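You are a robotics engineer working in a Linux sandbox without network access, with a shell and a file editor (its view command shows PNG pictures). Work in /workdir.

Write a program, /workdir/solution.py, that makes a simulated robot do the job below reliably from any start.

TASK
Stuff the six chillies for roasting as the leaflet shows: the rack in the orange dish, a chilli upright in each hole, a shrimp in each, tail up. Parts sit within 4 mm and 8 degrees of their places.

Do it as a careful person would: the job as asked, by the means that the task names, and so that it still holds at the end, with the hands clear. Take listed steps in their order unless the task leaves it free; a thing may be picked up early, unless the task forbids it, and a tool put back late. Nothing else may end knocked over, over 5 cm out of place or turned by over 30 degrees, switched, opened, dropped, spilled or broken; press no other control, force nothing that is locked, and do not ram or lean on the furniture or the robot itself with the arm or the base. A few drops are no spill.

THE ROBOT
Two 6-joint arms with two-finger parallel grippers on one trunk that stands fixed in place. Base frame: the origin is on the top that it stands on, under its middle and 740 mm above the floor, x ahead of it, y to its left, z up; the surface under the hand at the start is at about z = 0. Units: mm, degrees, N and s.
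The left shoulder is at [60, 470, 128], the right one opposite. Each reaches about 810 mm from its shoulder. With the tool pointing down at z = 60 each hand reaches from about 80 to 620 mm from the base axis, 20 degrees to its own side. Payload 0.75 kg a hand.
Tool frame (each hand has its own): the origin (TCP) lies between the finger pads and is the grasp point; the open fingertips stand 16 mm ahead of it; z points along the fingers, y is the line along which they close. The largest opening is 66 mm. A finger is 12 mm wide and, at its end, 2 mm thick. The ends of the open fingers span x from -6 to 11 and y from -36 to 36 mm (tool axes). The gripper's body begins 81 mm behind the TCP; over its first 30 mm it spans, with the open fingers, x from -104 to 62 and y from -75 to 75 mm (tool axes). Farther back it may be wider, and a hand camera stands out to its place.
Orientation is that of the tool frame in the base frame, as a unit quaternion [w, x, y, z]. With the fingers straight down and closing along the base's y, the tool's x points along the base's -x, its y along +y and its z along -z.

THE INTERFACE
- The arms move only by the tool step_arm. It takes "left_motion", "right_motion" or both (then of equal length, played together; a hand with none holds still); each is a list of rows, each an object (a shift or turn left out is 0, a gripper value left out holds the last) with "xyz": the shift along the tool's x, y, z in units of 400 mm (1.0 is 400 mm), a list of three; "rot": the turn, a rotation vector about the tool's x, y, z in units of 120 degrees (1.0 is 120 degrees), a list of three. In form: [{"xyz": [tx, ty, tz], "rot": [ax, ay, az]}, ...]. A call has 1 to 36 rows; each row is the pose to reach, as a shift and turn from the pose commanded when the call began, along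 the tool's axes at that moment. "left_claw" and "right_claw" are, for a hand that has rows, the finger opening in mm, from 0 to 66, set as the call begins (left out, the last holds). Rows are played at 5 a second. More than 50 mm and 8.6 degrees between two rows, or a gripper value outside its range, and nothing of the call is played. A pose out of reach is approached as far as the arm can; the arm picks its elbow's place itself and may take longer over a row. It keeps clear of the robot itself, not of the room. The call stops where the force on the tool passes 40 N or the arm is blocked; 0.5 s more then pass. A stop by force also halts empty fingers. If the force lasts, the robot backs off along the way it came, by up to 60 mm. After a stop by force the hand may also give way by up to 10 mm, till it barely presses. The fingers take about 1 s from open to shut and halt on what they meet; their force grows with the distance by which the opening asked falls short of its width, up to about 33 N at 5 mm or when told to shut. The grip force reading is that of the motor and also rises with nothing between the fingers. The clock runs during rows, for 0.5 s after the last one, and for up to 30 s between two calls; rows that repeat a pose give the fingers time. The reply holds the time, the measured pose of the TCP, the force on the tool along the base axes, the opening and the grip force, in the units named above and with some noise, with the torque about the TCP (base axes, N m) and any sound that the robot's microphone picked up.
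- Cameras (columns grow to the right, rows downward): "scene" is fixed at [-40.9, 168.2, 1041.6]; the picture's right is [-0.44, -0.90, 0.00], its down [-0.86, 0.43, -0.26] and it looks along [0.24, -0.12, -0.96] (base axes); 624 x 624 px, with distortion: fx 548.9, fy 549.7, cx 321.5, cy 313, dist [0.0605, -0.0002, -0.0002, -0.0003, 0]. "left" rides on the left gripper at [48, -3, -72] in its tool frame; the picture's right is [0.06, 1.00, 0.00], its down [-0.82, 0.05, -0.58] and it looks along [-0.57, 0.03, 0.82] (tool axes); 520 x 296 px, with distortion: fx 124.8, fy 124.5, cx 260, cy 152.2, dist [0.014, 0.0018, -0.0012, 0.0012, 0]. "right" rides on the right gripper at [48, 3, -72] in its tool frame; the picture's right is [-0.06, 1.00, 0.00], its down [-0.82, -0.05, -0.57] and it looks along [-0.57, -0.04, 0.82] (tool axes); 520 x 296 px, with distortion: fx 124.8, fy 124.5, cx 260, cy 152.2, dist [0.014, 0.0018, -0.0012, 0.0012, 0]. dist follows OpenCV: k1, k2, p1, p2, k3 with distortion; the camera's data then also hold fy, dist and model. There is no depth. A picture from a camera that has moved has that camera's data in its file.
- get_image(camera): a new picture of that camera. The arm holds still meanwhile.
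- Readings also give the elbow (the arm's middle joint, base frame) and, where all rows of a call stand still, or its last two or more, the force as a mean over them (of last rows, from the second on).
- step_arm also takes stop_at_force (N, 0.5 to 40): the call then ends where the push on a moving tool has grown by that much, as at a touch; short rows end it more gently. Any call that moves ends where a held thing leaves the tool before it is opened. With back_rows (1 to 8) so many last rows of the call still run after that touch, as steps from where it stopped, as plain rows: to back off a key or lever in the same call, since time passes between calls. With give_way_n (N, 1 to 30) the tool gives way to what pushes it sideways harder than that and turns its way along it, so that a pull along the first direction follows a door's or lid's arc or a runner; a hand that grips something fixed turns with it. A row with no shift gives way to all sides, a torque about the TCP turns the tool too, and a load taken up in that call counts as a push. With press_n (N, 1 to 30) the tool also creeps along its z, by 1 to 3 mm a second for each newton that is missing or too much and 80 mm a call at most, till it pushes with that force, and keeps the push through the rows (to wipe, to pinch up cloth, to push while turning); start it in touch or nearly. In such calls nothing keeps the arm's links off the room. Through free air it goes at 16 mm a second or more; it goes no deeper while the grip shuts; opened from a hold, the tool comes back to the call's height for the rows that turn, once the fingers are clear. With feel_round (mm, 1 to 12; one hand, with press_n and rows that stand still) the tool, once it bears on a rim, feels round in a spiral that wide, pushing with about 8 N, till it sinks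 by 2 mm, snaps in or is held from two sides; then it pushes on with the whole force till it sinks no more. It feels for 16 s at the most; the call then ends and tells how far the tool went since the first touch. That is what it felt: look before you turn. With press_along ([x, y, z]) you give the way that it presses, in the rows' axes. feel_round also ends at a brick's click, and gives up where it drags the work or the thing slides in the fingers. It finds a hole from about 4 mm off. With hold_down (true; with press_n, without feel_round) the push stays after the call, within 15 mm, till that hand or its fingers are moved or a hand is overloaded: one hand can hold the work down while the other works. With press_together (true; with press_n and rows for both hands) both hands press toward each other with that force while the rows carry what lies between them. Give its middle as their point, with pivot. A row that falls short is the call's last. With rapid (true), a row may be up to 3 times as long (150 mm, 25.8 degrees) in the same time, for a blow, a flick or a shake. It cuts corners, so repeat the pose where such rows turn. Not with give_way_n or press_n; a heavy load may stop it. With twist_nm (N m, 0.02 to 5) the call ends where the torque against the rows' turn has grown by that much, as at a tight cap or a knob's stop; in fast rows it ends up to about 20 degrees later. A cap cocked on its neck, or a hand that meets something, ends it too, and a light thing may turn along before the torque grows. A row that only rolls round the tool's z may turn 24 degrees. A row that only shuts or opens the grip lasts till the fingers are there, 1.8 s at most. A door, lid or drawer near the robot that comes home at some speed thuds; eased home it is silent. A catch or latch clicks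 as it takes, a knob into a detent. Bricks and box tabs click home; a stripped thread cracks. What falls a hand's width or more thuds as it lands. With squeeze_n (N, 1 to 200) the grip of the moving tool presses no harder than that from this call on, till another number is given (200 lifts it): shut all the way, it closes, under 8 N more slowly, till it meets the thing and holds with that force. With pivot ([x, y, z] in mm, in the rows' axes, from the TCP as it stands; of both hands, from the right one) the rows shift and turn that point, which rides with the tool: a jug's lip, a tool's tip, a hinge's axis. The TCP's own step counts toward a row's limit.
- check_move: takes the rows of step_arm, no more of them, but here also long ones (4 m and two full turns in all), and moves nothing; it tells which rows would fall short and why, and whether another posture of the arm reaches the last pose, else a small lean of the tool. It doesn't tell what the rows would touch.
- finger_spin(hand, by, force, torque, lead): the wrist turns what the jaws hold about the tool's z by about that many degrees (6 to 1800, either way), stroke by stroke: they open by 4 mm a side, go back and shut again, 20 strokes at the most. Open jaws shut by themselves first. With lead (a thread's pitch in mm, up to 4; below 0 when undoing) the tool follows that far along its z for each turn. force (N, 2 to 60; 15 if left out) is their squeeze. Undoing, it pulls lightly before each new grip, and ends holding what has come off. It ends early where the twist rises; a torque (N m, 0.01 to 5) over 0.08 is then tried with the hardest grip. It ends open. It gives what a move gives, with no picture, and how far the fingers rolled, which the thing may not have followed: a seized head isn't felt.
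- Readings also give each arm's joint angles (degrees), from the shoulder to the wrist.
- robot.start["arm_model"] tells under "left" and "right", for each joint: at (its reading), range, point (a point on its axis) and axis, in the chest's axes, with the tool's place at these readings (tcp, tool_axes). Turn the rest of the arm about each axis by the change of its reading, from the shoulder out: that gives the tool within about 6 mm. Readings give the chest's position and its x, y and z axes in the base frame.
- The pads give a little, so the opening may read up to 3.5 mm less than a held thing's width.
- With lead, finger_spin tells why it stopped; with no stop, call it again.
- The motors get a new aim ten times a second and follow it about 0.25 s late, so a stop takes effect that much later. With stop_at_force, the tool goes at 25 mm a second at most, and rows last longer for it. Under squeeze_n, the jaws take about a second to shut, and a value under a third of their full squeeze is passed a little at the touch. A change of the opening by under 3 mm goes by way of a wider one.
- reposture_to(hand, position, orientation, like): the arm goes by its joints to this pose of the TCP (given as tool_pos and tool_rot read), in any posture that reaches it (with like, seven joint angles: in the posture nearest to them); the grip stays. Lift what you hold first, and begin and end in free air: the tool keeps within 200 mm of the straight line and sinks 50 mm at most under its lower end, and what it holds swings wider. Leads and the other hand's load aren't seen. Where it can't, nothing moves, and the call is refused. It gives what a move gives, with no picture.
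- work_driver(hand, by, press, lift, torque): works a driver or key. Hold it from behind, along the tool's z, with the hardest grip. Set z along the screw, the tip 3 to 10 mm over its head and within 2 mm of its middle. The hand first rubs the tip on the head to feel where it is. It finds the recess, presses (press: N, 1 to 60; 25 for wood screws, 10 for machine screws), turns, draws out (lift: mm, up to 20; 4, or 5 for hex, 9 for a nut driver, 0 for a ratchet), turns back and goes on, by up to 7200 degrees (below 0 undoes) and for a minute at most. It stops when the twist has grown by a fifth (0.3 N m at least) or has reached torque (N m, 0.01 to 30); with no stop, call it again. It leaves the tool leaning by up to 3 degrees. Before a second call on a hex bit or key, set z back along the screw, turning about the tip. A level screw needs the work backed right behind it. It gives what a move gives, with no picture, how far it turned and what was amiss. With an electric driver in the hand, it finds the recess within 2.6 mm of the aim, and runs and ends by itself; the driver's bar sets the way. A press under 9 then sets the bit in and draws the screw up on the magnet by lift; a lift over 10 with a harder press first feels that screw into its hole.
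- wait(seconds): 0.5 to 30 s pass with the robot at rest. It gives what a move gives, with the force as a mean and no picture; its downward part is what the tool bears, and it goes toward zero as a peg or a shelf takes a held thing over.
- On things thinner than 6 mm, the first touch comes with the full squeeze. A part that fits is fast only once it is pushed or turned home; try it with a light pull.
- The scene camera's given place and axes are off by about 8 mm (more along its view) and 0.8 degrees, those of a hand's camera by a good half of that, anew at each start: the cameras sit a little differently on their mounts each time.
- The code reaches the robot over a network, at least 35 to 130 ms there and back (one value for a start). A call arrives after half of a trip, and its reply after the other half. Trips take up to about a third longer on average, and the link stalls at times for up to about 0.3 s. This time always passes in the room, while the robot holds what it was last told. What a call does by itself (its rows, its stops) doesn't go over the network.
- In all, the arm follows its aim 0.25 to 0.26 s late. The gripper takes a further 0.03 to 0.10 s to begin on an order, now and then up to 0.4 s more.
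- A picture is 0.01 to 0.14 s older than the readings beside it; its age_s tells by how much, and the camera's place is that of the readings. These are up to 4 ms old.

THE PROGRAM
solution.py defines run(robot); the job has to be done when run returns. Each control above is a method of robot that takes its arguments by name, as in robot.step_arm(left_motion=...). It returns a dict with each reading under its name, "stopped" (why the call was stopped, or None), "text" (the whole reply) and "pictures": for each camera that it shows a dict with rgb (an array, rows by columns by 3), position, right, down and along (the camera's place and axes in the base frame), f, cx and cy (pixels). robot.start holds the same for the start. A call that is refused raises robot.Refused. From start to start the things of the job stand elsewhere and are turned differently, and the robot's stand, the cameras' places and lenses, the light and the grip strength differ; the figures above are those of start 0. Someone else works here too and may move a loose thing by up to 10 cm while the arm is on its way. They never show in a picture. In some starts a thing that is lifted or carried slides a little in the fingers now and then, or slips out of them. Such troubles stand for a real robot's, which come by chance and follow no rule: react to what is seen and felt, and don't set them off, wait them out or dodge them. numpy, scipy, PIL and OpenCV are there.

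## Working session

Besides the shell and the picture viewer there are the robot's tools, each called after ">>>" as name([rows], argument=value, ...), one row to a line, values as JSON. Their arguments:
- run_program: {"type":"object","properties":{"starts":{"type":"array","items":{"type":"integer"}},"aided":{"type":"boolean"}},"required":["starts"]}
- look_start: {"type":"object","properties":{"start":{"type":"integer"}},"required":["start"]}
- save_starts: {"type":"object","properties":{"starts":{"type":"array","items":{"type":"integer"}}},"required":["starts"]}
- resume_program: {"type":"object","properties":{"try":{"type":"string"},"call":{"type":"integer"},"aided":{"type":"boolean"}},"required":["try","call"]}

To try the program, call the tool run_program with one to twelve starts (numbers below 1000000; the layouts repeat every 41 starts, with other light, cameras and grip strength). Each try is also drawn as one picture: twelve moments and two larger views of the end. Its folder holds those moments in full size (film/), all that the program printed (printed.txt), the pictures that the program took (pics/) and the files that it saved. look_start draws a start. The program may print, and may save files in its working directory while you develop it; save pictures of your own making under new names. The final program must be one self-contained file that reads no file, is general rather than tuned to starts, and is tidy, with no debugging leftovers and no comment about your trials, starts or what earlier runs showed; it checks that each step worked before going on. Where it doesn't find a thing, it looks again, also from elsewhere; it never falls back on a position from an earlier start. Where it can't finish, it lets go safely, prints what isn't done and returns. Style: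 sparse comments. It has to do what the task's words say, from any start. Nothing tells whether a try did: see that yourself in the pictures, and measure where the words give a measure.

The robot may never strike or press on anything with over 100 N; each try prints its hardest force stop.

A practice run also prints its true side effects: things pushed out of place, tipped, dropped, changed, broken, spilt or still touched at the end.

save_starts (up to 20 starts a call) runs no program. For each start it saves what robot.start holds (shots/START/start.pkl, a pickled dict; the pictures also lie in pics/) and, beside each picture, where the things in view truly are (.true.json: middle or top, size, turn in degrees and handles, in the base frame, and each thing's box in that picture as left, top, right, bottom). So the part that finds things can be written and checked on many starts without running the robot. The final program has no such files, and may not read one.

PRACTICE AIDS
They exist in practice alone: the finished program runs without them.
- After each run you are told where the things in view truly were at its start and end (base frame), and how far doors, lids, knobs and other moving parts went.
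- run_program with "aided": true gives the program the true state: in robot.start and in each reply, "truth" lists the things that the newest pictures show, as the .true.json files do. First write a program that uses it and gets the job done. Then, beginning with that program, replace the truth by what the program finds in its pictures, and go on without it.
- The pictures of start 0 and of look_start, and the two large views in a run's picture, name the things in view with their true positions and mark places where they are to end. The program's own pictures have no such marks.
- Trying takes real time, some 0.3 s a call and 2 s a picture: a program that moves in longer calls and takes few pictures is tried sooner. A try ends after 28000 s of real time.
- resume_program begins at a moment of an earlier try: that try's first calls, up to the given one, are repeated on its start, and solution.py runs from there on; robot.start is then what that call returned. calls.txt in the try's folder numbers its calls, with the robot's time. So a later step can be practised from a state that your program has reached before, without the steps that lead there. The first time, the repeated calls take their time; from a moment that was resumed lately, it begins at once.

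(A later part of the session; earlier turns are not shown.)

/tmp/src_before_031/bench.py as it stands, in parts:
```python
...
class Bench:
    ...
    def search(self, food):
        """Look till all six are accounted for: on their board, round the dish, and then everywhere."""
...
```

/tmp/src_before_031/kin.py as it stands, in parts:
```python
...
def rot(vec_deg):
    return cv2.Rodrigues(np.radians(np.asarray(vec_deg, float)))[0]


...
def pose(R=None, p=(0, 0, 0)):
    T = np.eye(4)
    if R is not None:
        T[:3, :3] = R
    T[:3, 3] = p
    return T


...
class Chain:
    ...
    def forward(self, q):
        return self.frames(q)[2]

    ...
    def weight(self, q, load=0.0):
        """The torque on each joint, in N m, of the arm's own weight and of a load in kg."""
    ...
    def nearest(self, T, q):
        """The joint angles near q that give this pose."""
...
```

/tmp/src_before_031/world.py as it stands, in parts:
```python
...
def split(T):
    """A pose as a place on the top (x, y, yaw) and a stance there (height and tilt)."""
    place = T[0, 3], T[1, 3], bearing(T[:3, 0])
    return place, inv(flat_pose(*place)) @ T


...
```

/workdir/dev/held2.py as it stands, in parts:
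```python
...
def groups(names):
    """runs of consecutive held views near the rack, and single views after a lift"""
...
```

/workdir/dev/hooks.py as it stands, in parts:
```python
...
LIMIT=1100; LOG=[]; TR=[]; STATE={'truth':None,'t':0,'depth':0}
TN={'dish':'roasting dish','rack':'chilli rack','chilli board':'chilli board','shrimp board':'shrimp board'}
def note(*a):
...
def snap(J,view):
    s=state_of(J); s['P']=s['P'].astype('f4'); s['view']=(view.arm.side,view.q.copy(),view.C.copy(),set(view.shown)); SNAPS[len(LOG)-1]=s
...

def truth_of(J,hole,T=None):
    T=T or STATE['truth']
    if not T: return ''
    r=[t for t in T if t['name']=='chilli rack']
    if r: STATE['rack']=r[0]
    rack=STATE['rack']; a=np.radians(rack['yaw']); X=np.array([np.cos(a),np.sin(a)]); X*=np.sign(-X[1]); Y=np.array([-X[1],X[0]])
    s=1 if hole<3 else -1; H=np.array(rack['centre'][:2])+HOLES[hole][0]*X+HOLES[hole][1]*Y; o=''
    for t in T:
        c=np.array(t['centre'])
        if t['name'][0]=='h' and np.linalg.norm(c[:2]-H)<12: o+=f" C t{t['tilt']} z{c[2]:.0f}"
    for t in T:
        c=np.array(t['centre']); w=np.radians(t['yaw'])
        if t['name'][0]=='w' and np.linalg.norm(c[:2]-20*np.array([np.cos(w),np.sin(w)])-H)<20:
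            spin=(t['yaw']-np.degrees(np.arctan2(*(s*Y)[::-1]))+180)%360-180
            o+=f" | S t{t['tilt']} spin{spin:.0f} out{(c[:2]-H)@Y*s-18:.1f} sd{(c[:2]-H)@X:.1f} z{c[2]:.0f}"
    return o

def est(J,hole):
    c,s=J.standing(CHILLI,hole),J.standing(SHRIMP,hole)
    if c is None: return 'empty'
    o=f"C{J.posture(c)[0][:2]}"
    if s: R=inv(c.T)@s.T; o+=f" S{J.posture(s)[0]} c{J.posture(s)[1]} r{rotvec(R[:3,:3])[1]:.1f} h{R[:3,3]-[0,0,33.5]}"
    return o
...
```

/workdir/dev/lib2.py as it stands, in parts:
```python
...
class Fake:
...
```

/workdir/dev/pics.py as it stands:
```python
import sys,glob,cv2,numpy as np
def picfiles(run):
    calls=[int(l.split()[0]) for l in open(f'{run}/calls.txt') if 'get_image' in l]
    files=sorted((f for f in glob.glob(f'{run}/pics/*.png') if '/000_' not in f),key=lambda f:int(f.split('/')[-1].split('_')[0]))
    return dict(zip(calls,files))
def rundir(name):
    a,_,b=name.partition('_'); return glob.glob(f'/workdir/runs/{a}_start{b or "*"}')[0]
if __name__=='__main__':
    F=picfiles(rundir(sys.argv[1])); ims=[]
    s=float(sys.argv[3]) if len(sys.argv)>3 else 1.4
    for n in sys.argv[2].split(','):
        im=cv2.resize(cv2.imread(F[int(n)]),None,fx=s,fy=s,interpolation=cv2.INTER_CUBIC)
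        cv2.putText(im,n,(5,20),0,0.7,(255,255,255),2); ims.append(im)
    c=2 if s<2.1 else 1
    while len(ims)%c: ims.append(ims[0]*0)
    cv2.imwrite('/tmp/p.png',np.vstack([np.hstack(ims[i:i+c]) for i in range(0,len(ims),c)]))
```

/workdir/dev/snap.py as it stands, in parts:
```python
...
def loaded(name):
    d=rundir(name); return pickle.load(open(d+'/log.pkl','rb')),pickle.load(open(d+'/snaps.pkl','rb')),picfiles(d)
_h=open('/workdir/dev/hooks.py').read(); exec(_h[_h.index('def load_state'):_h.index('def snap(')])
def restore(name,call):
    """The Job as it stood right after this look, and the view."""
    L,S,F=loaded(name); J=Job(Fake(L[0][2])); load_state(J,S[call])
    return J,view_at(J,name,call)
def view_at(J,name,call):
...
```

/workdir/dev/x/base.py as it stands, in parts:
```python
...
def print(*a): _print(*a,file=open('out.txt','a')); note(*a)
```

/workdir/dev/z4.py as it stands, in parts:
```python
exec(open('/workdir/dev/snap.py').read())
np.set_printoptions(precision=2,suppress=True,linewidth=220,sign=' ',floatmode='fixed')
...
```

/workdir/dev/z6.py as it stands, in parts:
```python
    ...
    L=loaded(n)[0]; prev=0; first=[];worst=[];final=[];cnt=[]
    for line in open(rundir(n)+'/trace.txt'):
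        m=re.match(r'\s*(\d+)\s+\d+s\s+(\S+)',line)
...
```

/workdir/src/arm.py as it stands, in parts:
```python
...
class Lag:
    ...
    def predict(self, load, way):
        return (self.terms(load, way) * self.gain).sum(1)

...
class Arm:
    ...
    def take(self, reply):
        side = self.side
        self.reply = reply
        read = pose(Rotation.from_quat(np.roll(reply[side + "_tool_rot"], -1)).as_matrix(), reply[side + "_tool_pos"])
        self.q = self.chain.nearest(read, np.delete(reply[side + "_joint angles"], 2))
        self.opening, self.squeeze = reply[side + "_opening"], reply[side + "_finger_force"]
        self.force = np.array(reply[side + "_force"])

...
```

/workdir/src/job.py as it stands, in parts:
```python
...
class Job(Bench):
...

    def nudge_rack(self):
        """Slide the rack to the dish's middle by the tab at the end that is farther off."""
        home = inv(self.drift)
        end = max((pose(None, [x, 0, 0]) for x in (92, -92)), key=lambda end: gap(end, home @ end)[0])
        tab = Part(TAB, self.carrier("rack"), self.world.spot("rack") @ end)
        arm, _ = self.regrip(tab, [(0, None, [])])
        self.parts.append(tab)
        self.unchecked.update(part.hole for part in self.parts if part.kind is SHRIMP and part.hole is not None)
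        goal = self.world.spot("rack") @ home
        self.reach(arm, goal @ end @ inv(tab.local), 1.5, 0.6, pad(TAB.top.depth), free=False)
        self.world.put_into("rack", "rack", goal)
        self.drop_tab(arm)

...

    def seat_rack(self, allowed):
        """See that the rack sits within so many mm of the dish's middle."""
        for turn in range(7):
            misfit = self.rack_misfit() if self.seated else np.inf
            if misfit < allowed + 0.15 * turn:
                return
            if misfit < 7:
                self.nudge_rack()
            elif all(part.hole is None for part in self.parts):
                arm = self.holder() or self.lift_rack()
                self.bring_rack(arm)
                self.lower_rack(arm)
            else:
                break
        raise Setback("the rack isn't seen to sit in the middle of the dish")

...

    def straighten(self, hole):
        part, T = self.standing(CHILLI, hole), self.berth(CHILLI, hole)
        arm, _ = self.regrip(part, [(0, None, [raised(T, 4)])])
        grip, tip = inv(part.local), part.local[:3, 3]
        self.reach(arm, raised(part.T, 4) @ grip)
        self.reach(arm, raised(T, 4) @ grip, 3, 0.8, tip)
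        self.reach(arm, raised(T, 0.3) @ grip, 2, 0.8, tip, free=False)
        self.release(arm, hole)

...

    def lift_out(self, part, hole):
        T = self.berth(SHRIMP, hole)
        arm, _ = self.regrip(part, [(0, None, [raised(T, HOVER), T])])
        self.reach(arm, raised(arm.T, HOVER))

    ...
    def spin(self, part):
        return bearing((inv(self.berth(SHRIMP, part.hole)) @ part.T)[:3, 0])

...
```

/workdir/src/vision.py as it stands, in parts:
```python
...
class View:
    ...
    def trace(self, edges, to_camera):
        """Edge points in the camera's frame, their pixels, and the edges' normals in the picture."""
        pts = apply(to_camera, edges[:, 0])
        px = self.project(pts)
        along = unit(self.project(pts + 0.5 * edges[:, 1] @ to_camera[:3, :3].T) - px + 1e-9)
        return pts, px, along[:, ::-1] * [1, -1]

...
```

```bash
cd /workdir; export OMP_NUM_THREADS=1; cat > dev/rel.py <<'EOF'
# state before and after each nestle's release
exec(open('/workdir/dev/snap.py').read())
import re
exec(_h[_h.index('def truth_of'):_h.index('def est(')]); STATE={}
def nums(s):
    m=re.search(r'C t(\d+) z(\d+) \| S t(\d+) spin(\S+) out(\S+) sd(\S+) z(\d+)',s); return m and [float(x) for x in m.groups()]
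rows=[]
for name in sys.argv[1:]:
    L,S,F=loaded(name); top=None
    for l in open(rundir(name)+'/trace.txt'):
        w=l.split()
        if len(w)<3: continue
        if w[2] in('nestle','stand','straighten'): top=w[2]
        if w[2]=='release' and top=='nestle':
            i,hole=int(w[0]),int(w[4])
            if i+2>=len(L): continue
            a,b=[nums(truth_of(None,hole,L[k][2].get('truth'))) for k in(i,i+2)]
            if a and b and abs(a[3])<12: rows.append((a[0],a[2]-a[0],name,i,a,b))
for r in sorted(rows):
    a,b=r[4:]; ok='stand' if b[6]>=71 and abs(b[2]-b[0])<3 else 'TOPPLE'
    print(f"{r[2]:7s}{r[3]:5d} C{a[0]:.0f} S{a[2]:.0f} out{a[4]:5.1f} sd{a[5]:5.1f} z{a[6]:.0f} -> C{b[0]:.0f} S{b[2]:.0f} out{b[4]:5.1f} sd{b[5]:5.1f} z{b[6]:.0f} {ok}")
EOF
ls runs | tail -12; python3 dev/rel.py 029_4 029_10 029_13 031_4 031_10 | awk '$3=="C4"||$3=="C5"||$3=="C6"||$3=="C7"||$3=="C3"'
```

```text
027_start11
027_start13
027_start4
027_start6
027_start8
028_start0
029_start10
029_start13
029_start4
030_start4
031_start10
031_start4
031_4    614 C3 S2 out  2.5 sd  1.4 z70 -> C2 S7 out  5.1 sd  4.0 z68 TOPPLE
031_10   306 C3 S3 out -1.2 sd  2.1 z71 -> C2 S4 out  2.1 sd  3.7 z70 TOPPLE
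031_4    323 C3 S4 out -0.8 sd  1.2 z72 -> C2 S3 out  2.7 sd  3.5 z69 TOPPLE
031_10   338 C3 S5 out  0.4 sd -1.2 z72 -> C3 S3 out -0.3 sd  1.0 z71 stand
031_10   391 C3 S5 out -1.6 sd -0.3 z75 -> C0 S7 out  5.5 sd -0.3 z68 TOPPLE
031_4    532 C3 S5 out -0.2 sd  0.1 z72 -> C0 S6 out  6.8 sd -0.2 z68 TOPPLE
031_4    747 C3 S5 out -1.1 sd -0.2 z73 -> C3 S3 out  0.1 sd -1.0 z71 stand
031_4    402 C3 S7 out -1.3 sd -0.7 z71 -> C0 S7 out  4.2 sd  1.3 z68 TOPPLE
031_10   461 C3 S8 out -2.5 sd  0.8 z73 -> C0 S7 out  5.5 sd -0.3 z68 TOPPLE
031_10  1018 C4 S4 out -3.6 sd  0.7 z71 -> C1 S9 out  5.5 sd  0.6 z67 TOPPLE
031_4    453 C4 S4 out -2.3 sd -0.5 z71 -> C0 S7 out  4.8 sd -0.9 z68 TOPPLE
029_4   1042 C4 S6 out -2.7 sd  2.1 z74 -> C3 S2 out  2.8 sd  4.0 z70 TOPPLE
031_10   699 C4 S6 out -0.6 sd  0.5 z71 -> C4 S4 out -0.5 sd -0.5 z71 stand
031_4   1014 C4 S9 out -1.2 sd  0.3 z73 -> C3 S1 out  3.1 sd -0.8 z70 TOPPLE
031_4    801 C5 S2 out -1.2 sd  0.8 z72 -> C5 S5 out -3.2 sd  0.4 z72 stand
031_4    987 C5 S2 out -0.0 sd  0.5 z71 -> C5 S8 out  2.6 sd -6.2 z70 TOPPLE
031_4    698 C5 S3 out -1.1 sd -0.2 z71 -> C4 S4 out -1.7 sd -2.4 z71 stand
029_10   553 C5 S4 out -2.3 sd -1.0 z71 -> C4 S4 out -3.4 sd -0.2 z71 stand
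029_13   845 C5 S4 out -2.0 sd  3.8 z71 -> C5 S5 out -2.0 sd  3.8 z71 stand
029_4    360 C5 S4 out -2.6 sd  2.0 z71 -> C5 S5 out -3.8 sd  2.8 z71 stand
029_4    437 C5 S4 out -3.1 sd -0.6 z71 -> C5 S5 out -3.3 sd  0.4 z71 stand
029_4    799 C5 S4 out -2.0 sd  0.4 z71 -> C6 S6 out -3.0 sd  0.6 z72 stand
031_10   539 C5 S4 out -1.5 sd  1.2 z71 -> C2 S4 out  3.6 sd  1.5 z69 TOPPLE
029_13   955 C5 S5 out -2.4 sd  0.0 z71 -> C5 S5 out -2.6 sd -1.0 z71 stand
031_10   943 C5 S5 out -3.5 sd  1.3 z71 -> C5 S5 out -2.7 sd -0.8 z71 stand
031_4    557 C5 S5 out -1.2 sd  0.3 z74 -> C4 S4 out -0.2 sd  0.1 z71 stand
031_4    641 C5 S5 out -1.4 sd  0.7 z71 -> C3 S3 out  0.6 sd  1.0 z71 stand
031_10   506 C5 S6 out -1.6 sd  0.2 z72 -> C5 S9 out  1.9 sd  3.8 z70 TOPPLE
031_10   564 C5 S6 out -1.7 sd -0.8 z72 -> C5 S5 out -0.0 sd -3.0 z72 stand
031_10   826 C5 S6 out -0.7 sd  1.1 z72 -> C0 S1 out  4.6 sd -1.3 z70 TOPPLE
029_13  1022 C6 S4 out -1.3 sd  1.6 z74 -> C5 S5 out -1.9 sd  3.7 z71 stand
031_4    430 C6 S4 out -3.1 sd  0.6 z71 -> C6 S6 out -4.2 sd -0.2 z72 stand
031_4    942 C6 S4 out -2.2 sd -0.1 z71 -> C6 S6 out -4.1 sd  0.3 z72 stand
031_4   1084 C6 S4 out -0.9 sd -1.2 z71 -> C5 S5 out -1.7 sd -2.4 z72 stand
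029_10   899 C6 S5 out -2.5 sd  0.8 z73 -> C6 S6 out -2.3 sd  1.8 z72 stand
029_10   931 C6 S5 out -1.6 sd  0.2 z71 -> C6 S6 out -2.6 sd  0.4 z72 stand
029_13   437 C6 S5 out -0.9 sd  1.9 z72 -> C6 S6 out -1.9 sd  1.7 z72 stand
029_13   787 C6 S5 out -1.6 sd -0.9 z72 -> C5 S5 out -1.9 sd -2.9 z72 stand
029_13   996 C6 S5 out -3.4 sd  0.9 z75 -> C6 S6 out -4.6 sd  0.1 z72 stand
029_4    773 C6 S5 out -2.0 sd  0.4 z72 -> C6 S6 out -3.2 sd -0.4 z72 stand
031_10   415 C6 S5 out -2.5 sd  0.8 z72 -> C6 S6 out -3.3 sd  1.9 z72 stand
031_10   883 C6 S5 out -0.6 sd  0.1 z71 -> C6 S6 out -1.5 sd -1.0 z72 stand
031_10   962 C6 S5 out -2.6 sd  0.2 z72 -> C4 S4 out -0.5 sd  0.9 z71 stand
031_10   992 C6 S5 out -2.6 sd  0.6 z72 -> C6 S6 out -3.7 sd -0.3 z72 stand
031_10  1071 C6 S5 out -2.7 sd  0.0 z72 -> C6 S6 out -4.0 sd -1.8 z72 stand
031_10  1091 C6 S5 out -2.7 sd  0.0 z72 -> C6 S6 out -3.8 sd -0.8 z72 stand
031_4    348 C6 S5 out -1.0 sd  0.2 z72 -> C6 S5 out -1.2 sd -0.8 z72 stand
031_4    728 C6 S5 out -2.3 sd  0.5 z72 -> C6 S6 out -2.5 sd  1.5 z72 stand
031_4    880 C6 S5 out -1.8 sd  0.4 z72 -> C5 S5 out -1.8 sd  0.4 z72 stand
031_4    966 C6 S5 out -3.2 sd  0.1 z73 -> C6 S5 out -3.4 sd -0.8 z72 stand
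031_4   1056 C6 S5 out -1.2 sd  0.3 z72 -> C6 S6 out -2.4 sd  1.1 z72 stand
029_10   765 C6 S6 out -3.6 sd -1.5 z73 -> C5 S5 out -2.6 sd -1.7 z71 stand
031_10   435 C6 S6 out -2.6 sd -0.2 z73 -> C6 S6 out -3.6 sd -0.0 z72 stand
031_10   798 C6 S6 out -0.7 sd  1.1 z72 -> C4 S4 out  1.1 sd  2.3 z71 stand
031_4    476 C6 S6 out -3.1 sd  0.6 z72 -> C5 S5 out -1.9 sd  1.4 z72 stand
031_4    911 C6 S6 out -2.1 sd -0.3 z72 -> C6 S6 out -2.3 sd -1.3 z72 stand
031_10  1042 C6 S7 out -4.0 sd -2.3 z74 -> C6 S6 out -4.2 sd -4.2 z72 stand
029_13   681 C7 S4 out -3.1 sd  1.5 z72 -> C6 S6 out -5.1 sd  1.8 z72 stand
031_4   1037 C7 S4 out -1.2 sd  0.3 z72 -> C7 S6 out -3.6 sd  1.8 z72 stand
029_13   491 C7 S6 out -3.9 sd  2.0 z73 -> C7 S6 out -4.0 sd  3.0 z72 stand
031_10   647 C7 S6 out -1.7 sd  0.8 z72 -> C6 S6 out -1.7 sd  0.8 z72 stand
```

```bash
cd /workdir; export OMP_NUM_THREADS=1; cat > dev/z4b.py <<'EOF'
exec(open('/workdir/dev/snap.py').read())
np.set_printoptions(precision=2,suppress=True,linewidth=200,sign=' ')
name,a,b=sys.argv[1],*map(int,sys.argv[2:4]); L,S,F=loaded(name)
J,v=restore(name,max(k for k in S if k<=a)); arm=v.arm; i0=max(k for k in S if k<=a); side=arm.side
cmd=arm.command.copy(); cq=arm.chain.nearest(cmd,arm.q); q=arm.q.copy()
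for i in range(i0+1,b+1):
    k=L[i][1]
    if L[i][0]!='step_arm' or side+'_motion' not in k: continue
    r=k[side+'_motion'][-1]; new=cmd@pose(rot(np.array(r['rot'])*120),np.array(r['xyz'])*400); nq=arm.chain.nearest(new,cq)
    arm.take(L[i][2])
    print(i,len(k[side+'_motion']),'dC',new[:3,3]-cmd[:3,3],'dP',arm.chain.forward(arm.q)[:3,3]-arm.chain.forward(q)[:3,3],'dc',nq-cq,'dq',arm.q-q,'lag',nq-arm.q)
    cmd,cq,q=new,nq,arm.q.copy()
print(q, arm.lag.predict(arm.chain.weight(q),np.ones(6)),arm.lag.predict(arm.chain.weight(q),-np.ones(6)))
EOF
python3 dev/z4b.py 031_4 682 698; python3 dev/z4b.py 031_4 441 454;  python3 dev/z4b.py 031_4 389 403
```

```text
683 5 dC [  7.58   0.59 -13.35] dP [ 6.1 -1.5  0.7] dc [-3.3   4.56 -4.39  5.91  5.   -3.62] dq [-3.08  3.09 -4.71  5.94  5.19 -3.68] lag [-0.05 -0.32 -1.18 -0.04  0.49  0.15]
685 2 dC [ 1.17  0.59 -0.2 ] dP [ 0.1 -0.2 -0.5] dc [-0.    0.   -0.   -0.38  0.    0.14] dq [ 0.01  0.26 -0.32 -0.03  0.32  0.04] lag [-0.06 -0.58 -0.86 -0.39  0.17  0.25]
687 2 dC [ 1.24  0.62 -0.21] dP [ 1.1  0.7 -0.2] dc [-0.   -0.    0.   -0.4  -0.    0.07] dq [-0.05 -0.05  0.09 -0.26 -0.06 -0.01] lag [-0.01 -0.53 -0.95 -0.54  0.23  0.33]
689 2 dC [-2.22 -2.3   0.38] dP [-0.8 -2.1 -0.1] dc [-0.   -0.    0.    0.88 -0.3  -0.  ] dq [ 0.05  0.08 -0.1   0.36 -0.32  0.19] lag [-0.06 -0.62 -0.84 -0.02  0.25  0.14]
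691 2 dC [ 0.03  2.05 -0.01] dP [-0.3  1.1 -0.1] dc [-0.   -0.    0.   -0.27  0.52  0.08] dq [-0.03  0.07 -0.08  0.    0.42  0.01] lag [-0.03 -0.69 -0.77 -0.3   0.36  0.21]
693 2 dC [ 0.29  1.05 -0.04] dP [ 0.9  1.7 -0.1] dc [-0.   -0.    0.   -0.21  0.23 -0.  ] dq [-0.   -0.04  0.06 -0.45  0.25 -0.03] lag [-0.03 -0.65 -0.82 -0.06  0.34  0.24]
695 2 dC [-0.82 -2.02  0.14] dP [-0.7 -1.2  0.9] dc [-0.   -0.    0.    0.47 -0.41 -0.36] dq [ 0.05  0.03 -0.21  0.22  0.04  0.03] lag [-0.07 -0.68 -0.61  0.19 -0.12 -0.15]
696 5 dC [-9.71  1.97  7.66] dP [-8.7  1.7 -1.6] dc [ 3.48 -5.48  6.97 -6.01 -7.4   3.98] dq [ 3.29 -4.14  6.61 -5.74 -7.24  3.61] lag [ 0.11 -2.02 -0.24 -0.08 -0.27  0.22]
697 3 dC [ 0.03 -0.02 -2.36] dP [ 0.2 -0.7  0.2] dc [-0.01  0.06  0.36  0.02 -0.49 -0.03] dq [ 0.03  0.02 -0.08 -0.05 -0.1   0.17] lag [ 0.08 -1.98  0.2  -0.01 -0.66  0.03]
698 2 dC [-0.33  0.92 -3.32] dP [-0.5  1.  -2.3] dc [-0.   -0.    0.65  0.   -0.59 -0.19] dq [ 0.01 -0.28  0.9   0.02 -0.88 -0.04] lag [ 0.07 -1.7  -0.06 -0.03 -0.36 -0.12]
[  68.23   26.02   79.01    3.37   75.7  -125.14] [ 0.14 -0.19 -0.64  0.19  0.55  0.22] [-0.15 -1.77 -1.38 -0.13  0.14 -0.06]
440 2 dC [ 0.  0.  0.] dP [ 0.2 -0.5  0.7] dc [-0.  0. -0.  0.  0. -0.] dq [-0.1   0.12 -0.35  0.27  0.23 -0.16] lag [-0.03 -0.49 -0.79 -0.13  0.09 -0.05]
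441 4 dC [  0.88   1.48 -31.84] dP [  1.1   1.3 -28.3] dc [-0.04  0.76  4.87 -0.42 -5.27  0.79] dq [-0.05  0.65  4.39 -0.41 -4.93  0.42] lag [-0.01 -0.38 -0.31 -0.13 -0.24  0.31]
442 4 dC [ -3.55  -1.89 -20.24] dP [ -1.9  -0.4 -20.4] dc [ 0.3   0.81  2.55  0.31 -3.37  0.35] dq [ 0.05  0.57  3.01  0.31 -3.83  0.71] lag [ 0.23 -0.13 -0.78 -0.14  0.22 -0.05]
443 7 dC [ 0.  0.  0.] dP [-0.5 -0.  -0.6] dc [-0.  0. -0.  0.  0. -0.] dq [ 0.01  0.03  0.07  0.1  -0.04 -0.01] lag [ 0.22 -0.16 -0.84 -0.24  0.26 -0.04]
444 2 dC [ 2.91 -0.49  7.08] dP [ 0.7 -0.5  3.9] dc [-0.88  0.16 -1.74  1.65  1.66 -1.16] dq [-0.58  0.3  -1.37  1.44  1.48 -1.04] lag [-0.09 -0.3  -1.21 -0.03  0.44 -0.16]
445 2 dC [  1.16   0.41  16.21] dP [ 0.6  0.4  1.8] dc [ 0.   -1.82  0.   -0.36  0.08  0.77] dq [-0.03  0.05 -0.43 -0.12  0.59  0.3 ] lag [-0.05 -2.17 -0.78 -0.28 -0.08  0.31]
446 2 dC [-0.69  1.44 -2.19] dP [-0.   0.1  1.8] dc [ 0.   -0.25  0.83 -0.   -0.56  0.22] dq [ 0.03 -0.32  0.2  -0.1  -0.19  0.17] lag [-0.08 -2.1  -0.15 -0.18 -0.45  0.36]
447 2 dC [-1.11 -0.3  -2.78] dP [-0.1  0.3 -1.7] dc [ 0.   -0.    0.53  0.33 -0.61  0.  ] dq [-0.03 -0.06  0.44  0.05 -0.47  0.11] lag [-0.06 -2.04 -0.05  0.1  -0.59  0.25]
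449 2 dC [  4.08  -3.88 -11.83] dP [ 2.3 -3.6  0.6] dc [ 0.    2.01 -1.04 -0.65 -0.32  0.  ] dq [ 0.02  0.01 -0.05 -0.27 -1.14  0.13] lag [-0.08 -0.04 -1.04 -0.28  0.23  0.12]
450 2 dC [-2.64  6.04 -7.6 ] dP [-2.   5.1 -6.1] dc [-0.    0.31  0.85  0.    0.75 -0.28] dq [ 0.01  0.41  0.43 -0.09  0.95 -0.08] lag [-0.09 -0.14 -0.61 -0.19  0.03 -0.07]
451 2 dC [ 1.34 -5.76 21.75] dP [ 0.2 -2.1  2.4] dc [ 0.   -1.89 -0.91  0.33 -0.36  0.  ] dq [ 0.   -0.09 -0.3   0.2  -0.17 -0.17] lag [-0.1  -1.93 -1.23 -0.05 -0.16  0.1 ]
452 2 dC [ -0.35   3.65 -21.12] dP [ 1.6 -0.1 -2.5] dc [ 0.    1.8   0.96 -0.36 -0.37  0.37] dq [-0.02  0.23  0.12 -0.39 -0.41  0.45] lag [-0.08 -0.36 -0.39 -0.02 -0.12  0.02]
453 2 dC [-1.36  0.85 -0.18] dP [-1.   0.8 -0.3] dc [-0.    0.   -0.    0.28  0.38 -0.  ] dq [-0.09 -0.07  0.14  0.43  0.14 -0.32] lag [ 0.02 -0.29 -0.53 -0.17  0.12  0.33]
454 4 dC [ 0.  0.  0.] dP [-0.2  0.3  0.1] dc [ 0.  0. -0. -0.  0.  0.] dq [-0.01  0.03 -0.08  0.05  0.21 -0.03] lag [ 0.03 -0.32 -0.44 -0.22 -0.08  0.37]
[  65.8    29.52   73.14   -4.7    73.97 -124.88] [ 0.2  -0.33 -0.47  0.02  0.33  0.25] [-0.1  -1.96 -1.2  -0.32 -0.07 -0.05]
390 4 dC [-6.12 -0.8  -0.84] dP [-5.4 -0.1 -0.7] dc [ 2.8  -2.98  5.87 -6.06 -6.33  4.83] dq [ 2.63 -2.81  5.49 -5.79 -5.82  4.5 ] lag [ 0.24 -2.2   0.07 -0.6  -0.6   0.54]
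392 2 dC [-3.44  2.42 -0.97] dP [-1.4  0.9 -0.3] dc [-0.    0.   -0.    0.8   0.98 -0.73] dq [ 0.01 -0.1   0.18  0.29  0.15 -0.32] lag [ 0.23 -2.1  -0.11 -0.09  0.23  0.13]
394 2 dC [-0.57  0.23 -0.14] dP [-0.3  0.7  0.4] dc [ 0.   -0.    0.    0.15  0.12  0.  ] dq [ 0.   -0.17  0.2  -0.   -0.03  0.01] lag [ 0.23 -1.93 -0.31  0.06  0.38  0.12]
396 2 dC [ 0.65 -3.23  0.4 ] dP [-0.  -0.7  0.1] dc [ 0.   -0.    0.    0.11 -0.95  0.  ] dq [-0.12 -0.01 -0.02  0.38 -0.19 -0.11] lag [ 0.34 -1.92 -0.29 -0.21 -0.38  0.23]
398 2 dC [-0.92  2.11 -0.37] dP [-0.7  1.2  0.3] dc [ 0.   -0.    0.    0.08  0.66  0.  ] dq [ 0.08 -0.14  0.16 -0.13  0.21  0.33] lag [ 0.27 -1.78 -0.45 -0.01  0.07 -0.1 ]
400 5 dC [ 14.25  -2.37 -10.64] dP [10.2 -1.8 -1.6] dc [-3.83  3.38 -4.1   6.77  2.21 -5.45] dq [-3.38  1.94 -3.44  6.55  2.16 -5.11] lag [-0.19 -0.34 -1.1   0.21  0.13 -0.44]
401 3 dC [-0.97  1.69 -6.29] dP [ 0.3 -0.7 -2.3] dc [-0.    0.11  1.01  0.04 -0.8  -0.06] dq [-0.01  0.09  0.32  0.01 -0.67 -0.09] lag [-0.18 -0.32 -0.41  0.24 -0.   -0.41]
402 2 dC [-1.14  0.84 -0.17] dP [-0.5  0.5  0. ] dc [ 0.    0.   -0.    0.21  0.36  0.  ] dq [-0.09 -0.02  0.01  0.32  0.18 -0.19] lag [-0.09 -0.3  -0.41  0.13  0.18 -0.22]
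403 4 dC [ 0.  0.  0.] dP [ 0.3 -0.5  0.1] dc [ 0.  0. -0. -0.  0.  0.] dq [-0.02 -0.06  0.1   0.02 -0.29 -0.01] lag [-0.08 -0.24 -0.51  0.11  0.47 -0.21]
[  65.07   28.51   75.21   -3.46   70.61 -125.9 ] [ 0.12 -0.32 -0.37  0.03  0.16  0.18] [-0.18 -1.95 -1.1  -0.32 -0.23 -0.09]
```

```bash
cd /workdir; export OMP_NUM_THREADS=1; sed -n 95,154p src/kin.py; cat > dev/z5b.py <<'EOF'
exec(open('/workdir/dev/snap.py').read())
np.set_printoptions(precision=3,suppress=True,linewidth=200,sign=' ')
name=sys.argv[1]; L,S,F=loaded(name)
J=Job(Fake(L[0][2])); 
for arm in J.arms:
    side=arm.side; other='left' if side=='right' else 'right'
    D=[];prev=None;still=[]
    for i in range(1,len(L)):
        if L[i][0]!='step_arm' or 'refused' in L[i][2]: continue
        r=L[i][2]; arm.take(r); ja=np.delete(r[side+'_joint angles'],2); D.append(arm.q-ja)
        cur=(arm.q.copy(),ja,np.array(r[side+'_tool_pos']),np.array(r[side+'_tool_rot']))
        if side+'_motion' not in L[i][1] and prev is not None and was_other: still.append(np.concatenate([a-b for a,b in zip(cur,prev)]))
        prev=cur; was_other=side+'_motion' not in L[i][1]
    D=np.array(D); print(side,'q-ja mean',D.mean(0),'sd',D.std(0)); s=np.array(still); s=1.48*np.median(np.abs(s),0)/2**.5; print(' still noise q',s[:6],'ja',s[6:12],'pos',s[12:15],'quat',s[15:])
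print(L[50][2]['right_joint angles'],L[50][2]['right_tool_rot'],L[50][2]['right_tool_pos'])
k=[k for k in S][20]; print({a:b for a,b in list(L[k][2]['pictures'].values())[0].items()}); print([x for x in L[k][2]])
EOF
python3 dev/z5b.py 031_4
```

```text
class Chain:
    def __init__(self, side):
        s = 1.0 if side == "left" else -1.0
        self.shoulder = np.array([60.0, 470.0 * s, 128.0])
        self.signs = np.array([-s, 1, 1, -s, 1, -s])

    def frames(self, q):
        a = np.asarray(q, float) * self.signs
        R1 = rot([0, 0, a[0]])
        elbow = self.shoulder + R1 @ rot([0, a[1] + KINK, 0]) @ [0, 0, UPPER]
        R3 = R1 @ rot([0, a[1] + a[2] - 90, 0])
        wrist = elbow + R3[:, 0] * FORE
        R6 = R3 @ rot([a[3], 0, 0]) @ rot([0, a[4], 0]) @ rot([a[5], 0, 0])
        return elbow, wrist, pose(R6 @ FLANGE, wrist + R6[:, 0] * HAND)

    def forward(self, q):
        return self.frames(q)[2]

    def axes(self, q):
        """Each joint's axis and a point on it."""
        a = np.asarray(q, float) * self.signs
        elbow, wrist, T = self.frames(q)
        R1 = rot([0, 0, a[0]])
        R4 = R1 @ rot([0, a[1] + a[2] - 90, 0]) @ rot([a[3], 0, 0])
        ways = np.array([UP, R1[:, 1], R1[:, 1], R4[:, 0], R4[:, 1], T[:3, 2]]) * self.signs[:, None]
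        return ways, np.array([self.shoulder, self.shoulder, elbow, wrist, wrist, wrist])

    def weight(self, q, load=0.0):
        """The torque on each joint, in N m, of the arm's own weight and of a load in kg."""
        ways, points = self.axes(q)
        elbow, wrist, T = self.frames(q)
        places = np.array([(self.shoulder + elbow) / 2, (elbow + wrist) / 2, wrist, apply(T, [-10, 0, -115]), apply(T, [4, 0, 15])])
        carried = np.array([0.8, 0.35, 0.45, 0.75, load]) * (np.arange(6)[:, None] <= [1, 2, 2, 5, 5])
        lever = np.einsum("jm,jmk->jk", carried, places[None] - points[:, None])
        return (lever[:, 0] * ways[:, 1] - lever[:, 1] * ways[:, 0]) * 0.0098

    def nearest(self, T, q):
        """The joint angles near q that give this pose."""
        q = np.array(q, float)
        for _ in range(3):
            ways, points = self.axes(q)
            now = self.forward(q)
            J = np.vstack([np.radians(np.cross(ways, now[:3, 3] - points)).T, 3 * ways.T])
            miss = np.r_[T[:3, 3] - now[:3, 3], 3 * rotvec(T[:3, :3] @ now[:3, :3].T)]
            q += np.linalg.solve(J.T @ J + 0.01 * np.eye(6), J.T @ miss)
        return q

    def solve(self, T):
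        w = T[:3, 3] - T[:3, 2] * HAND - self.shoulder
        d = np.linalg.norm(w)
        if not 120 < d < UPPER + FORE - 8:
            return None
        bend = np.degrees(np.arccos((d * d - UPPER ** 2 - FORE ** 2) / (2 * UPPER * FORE)))
        inner = np.degrees(np.arccos((d * d + UPPER ** 2 - FORE ** 2) / (2 * d * UPPER)))
        a = [bearing(w), np.degrees(np.arccos(w[2] / d)) - inner - KINK, bend + KINK]
        M = (rot([0, 0, a[0]]) @ rot([0, a[1] + a[2] - 90, 0])).T @ T[:3, :3] @ FLANGE.T
        wrist = np.degrees([np.arctan2(M[1, 0], -M[2, 0]), np.arccos(np.clip(M[0, 0], -1, 1)), np.arctan2(M[0, 1], M[0, 2])])
        return np.r_[a, wrist] * self.signs if wrist[1] > 8 else None
right q-ja mean [ 0.001 -0.09   0.102 -0.008 -0.036  0.042] sd [ 0.045  0.04   0.052  0.07   0.056  0.08 ]
 still noise q [ 0.  0.  0.  0.  0.  0.] ja [ 0.  0.  0.  0.  0.  0.] pos [ 0.  0.  0.] quat [ 0.  0.  0.  0.]
left q-ja mean [-0.001 -0.085  0.093  0.004 -0.015  0.044] sd [ 0.042  0.049  0.071  0.07   0.08   0.071]
 still noise q [ 0.     0.02   0.016  0.     0.008  0.   ] ja [ 0.  0.  0.  0.  0.  0.] pos [ 0.105  0.     0.   ] quat [ 0.  0.  0.  0.]
[-1.4, -22.9, 0.0, 113.8, 2.3, 87.1, 1.1] [0.018, 0.023, 0.999, 0.02] [305.2, -467.9, 223.2]
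{'position': array([ 243.9, -381.4,  208.7]), 'right': array([ 0.525,  0.85 ,  0.044]), 'down': array([ 0.687, -0.455,  0.567]), 'along': array([ 0.502, -0.267, -0.823]), 'f': 124.8, 'cx': 260.0, 'cy': 152.2, 'fy': 124.5, 'dist': array([ 0.014,  0.002, -0.001,  0.001,  0.   ]), 'model': 'radial', 'age_s': 0.036}
['stopped', 'text', 'taken', 'truth', 'pictures']
```

```bash
cd /workdir; export OMP_NUM_THREADS=1; cat > dev/hist.py <<'EOF'
# changes of the holes that aren't being worked on
exec(open('/workdir/dev/snap.py').read())
import re
exec(_h[_h.index('def truth_of'):_h.index('def est(')]); STATE={}
def nums(s):
    m=re.search(r'C t(\d+) z(\d+) \| S t(\d+) spin(\S+) out(\S+) sd(\S+) z(\d+)',s); return m and [float(x) for x in m.groups()]
for name in sys.argv[1:]:
    L,S,F=loaded(name); ph={}; top=''; k=0
    for l in open(rundir(name)+'/trace.txt'):
        w=l.split()
        if len(w)<3 or not w[0].isdigit(): continue
        if w[2] in('nestle','nudge_rack','fetch','inspect','deliver','straighten','lift_out','seat_rack'): top=w[2]+' '+w[-1]; k=0
        if w[2] in('reach','grip','travel','look'): k+=w[2]=='reach'; ph.setdefault(int(w[0]),f'{top} {w[2]}{k}')
    keys=sorted(ph); last={}; rk=None
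    print(name)
    for i in range(1,len(L)):
        T=L[i][2].get('truth')
        if not T or not any(t['name']=='chilli rack' and t['centre'][2]==39 for t in T): continue
        p=ph[next((k for k in keys if k>=i),keys[-1])]; o=[]
        r=next(t for t in T if t['name']=='chilli rack'); r=(*r['centre'][:2],r['yaw'])
        for h in range(6):
            a=nums(truth_of(None,h,T))
            if a is None: continue
            if p.split()[:2] in(['nestle',str(h)],['deliver',str(h)]): last.pop(h,None); continue
            if h in last and last[h][6]>=71 and (a[0]!=last[h][0] or a[6]<70): o.append(f'h{h}: C{last[h][0]:.0f}>{a[0]:.0f} out{last[h][4]:.1f}>{a[4]:.1f}'+' FELL'*(a[6]<71))
            last[h]=a
        if o or rk and r!=rk: print(' ',i,p,np.subtract(r,rk) if r!=rk else '',*o)
        rk=r
EOF
python3 dev/hist.py 031_10 031_4 | cut -c1-170
```

```text
031_10
  335 nestle 0 look5 [-1.  0.  0.]
  382 nestle 1 reach5  h0: C3>2 out0.6>0.6
  386 nestle 1 reach6 [0. 1. 0.] h0: C2>3 out0.6>0.6
  388 nestle 1 reach7  h0: C3>2 out0.6>0.6
  506 nestle 2 reach7 [ 0. -2.  0.]
  603 nestle 3 grip2  h2: C5>4 out-0.0>-0.0
  615 nestle 3 look5  h2: C4>3 out-0.0>1.1
  641 nestle 3 reach5  h2: C3>2 out2.1>2.1
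  643 nestle 3 look5 [1. 0. 0.]
  694 nestle 4 look5  h3: C6>7 out-1.7>-2.9
  696 nestle 4 look5  h3: C7>6 out-2.9>-2.9
  763 nestle 5 look5  h3: C6>7 out-2.9>-2.9
  765 nestle 5 look5 [1. 0. 1.]
  767 nestle 5 look5  h3: C7>6 out-2.8>-2.8
  769 nestle 5 look5  h3: C6>7 out-2.8>-2.8
  771 nestle 5 reach6  h3: C7>6 out-2.8>-2.8
  932 nestle 0 grip2 [1. 1. 0.]
  980 nestle 1 grip2  h0: C4>3 out-0.5>-0.5
  1011 nestle 1 reach3  h0: C3>2 out0.5>0.5
  1032 nestle 1 grip2  h0: C2>1 out0.5>6.3 FELL
031_4
  189 deliver 4 reach3 [ 0. -1.  1.]
  237 nudge_rack nudge_rack reach3 [0. 1. 0.]
  238 nudge_rack nudge_rack reach3 [ 0.  0. -1.]
  292 nestle 0 look5 [0. 1. 1.]
  294 nestle 0 reach6 [-1.  0.  0.]
  345 nestle 0 look5 [-1.  0.  0.]
  385 nestle 1 grip2  h0: C6>5 out-1.2>-1.2
  394 nestle 1 look5  h0: C5>6 out-1.2>-2.4
  398 nestle 1 look5 [-1.  0.  0.]
  401 nestle 1 reach7 [1. 0. 0.]
  466 nestle 1 grip2  h0: C6>5 out-2.4>-2.4
  528 nestle 2 look5 [-1.  0.  0.]
  546 nestle 2 reach3 [1. 0. 0.]
  580 deliver 3 grip3  h0: C5>4 out-1.6>-1.6
  595 nestle 3 grip2  h1: C5>4 out-1.9>-1.9 h2: C4>3 out-0.2>0.7
  604 nestle 3 look5  h0: C4>3 out-0.6>-0.6
  605 nestle 3 look5  h2: C3>2 out0.7>1.7
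  609 nestle 3 look5  h1: C4>3 out-0.9>-0.9
  611 nestle 3 look5  h0: C3>1 out0.4>5.9 FELL h1: C3>0 out-0.9>5.2 FELL h2: C2>0 out1.7>5.0 FELL
  698 nestle 4 reach7  h3: C3>2 out1.5>1.5
  723 nestle 4 look5 [ 1. -1.  0.] h3: C2>3 out1.5>1.3
  788 nestle 5 reach4  h4: C3>2 out1.0>1.0
  798 nestle 5 look5 [0. 1. 0.]
  820 nudge_rack nudge_rack reach3 [ 2. -1. -1.] h5: C5>6 out-3.2>-2.8
  821 nudge_rack nudge_rack reach3 [1. 0. 0.] h4: C5>6 out-1.9>-1.9
  869 nestle 0 grip2  h4: C6>5 out-1.9>-1.9
  877 nestle 0 look5 [-1.  1.  0.] h4: C5>2 out-0.7>3.2 FELL h5: C6>4 out-1.6>-0.6
  879 nestle 0 reach6  h5: C4>3 out-0.6>3.7 FELL
  964 nestle 2 reach6  h0: C5>4 out-1.8>-0.8 h1: C6>5 out-1.5>-0.5
  979 nestle 2 grip2 [0. 1. 0.]
  988 nestle 2 grip6 [-1.  0.  0.]
  1005 nestle 3 reach3  h1: C5>4 out0.0>1.0
  1013 nestle 3 reach6 [1. 0. 0.] h0: C4>3 out0.5>3.7 FELL h1: C4>3 out1.0>2.0 FELL
  1083 nestle 4 reach6 [0. 0. 1.]
```

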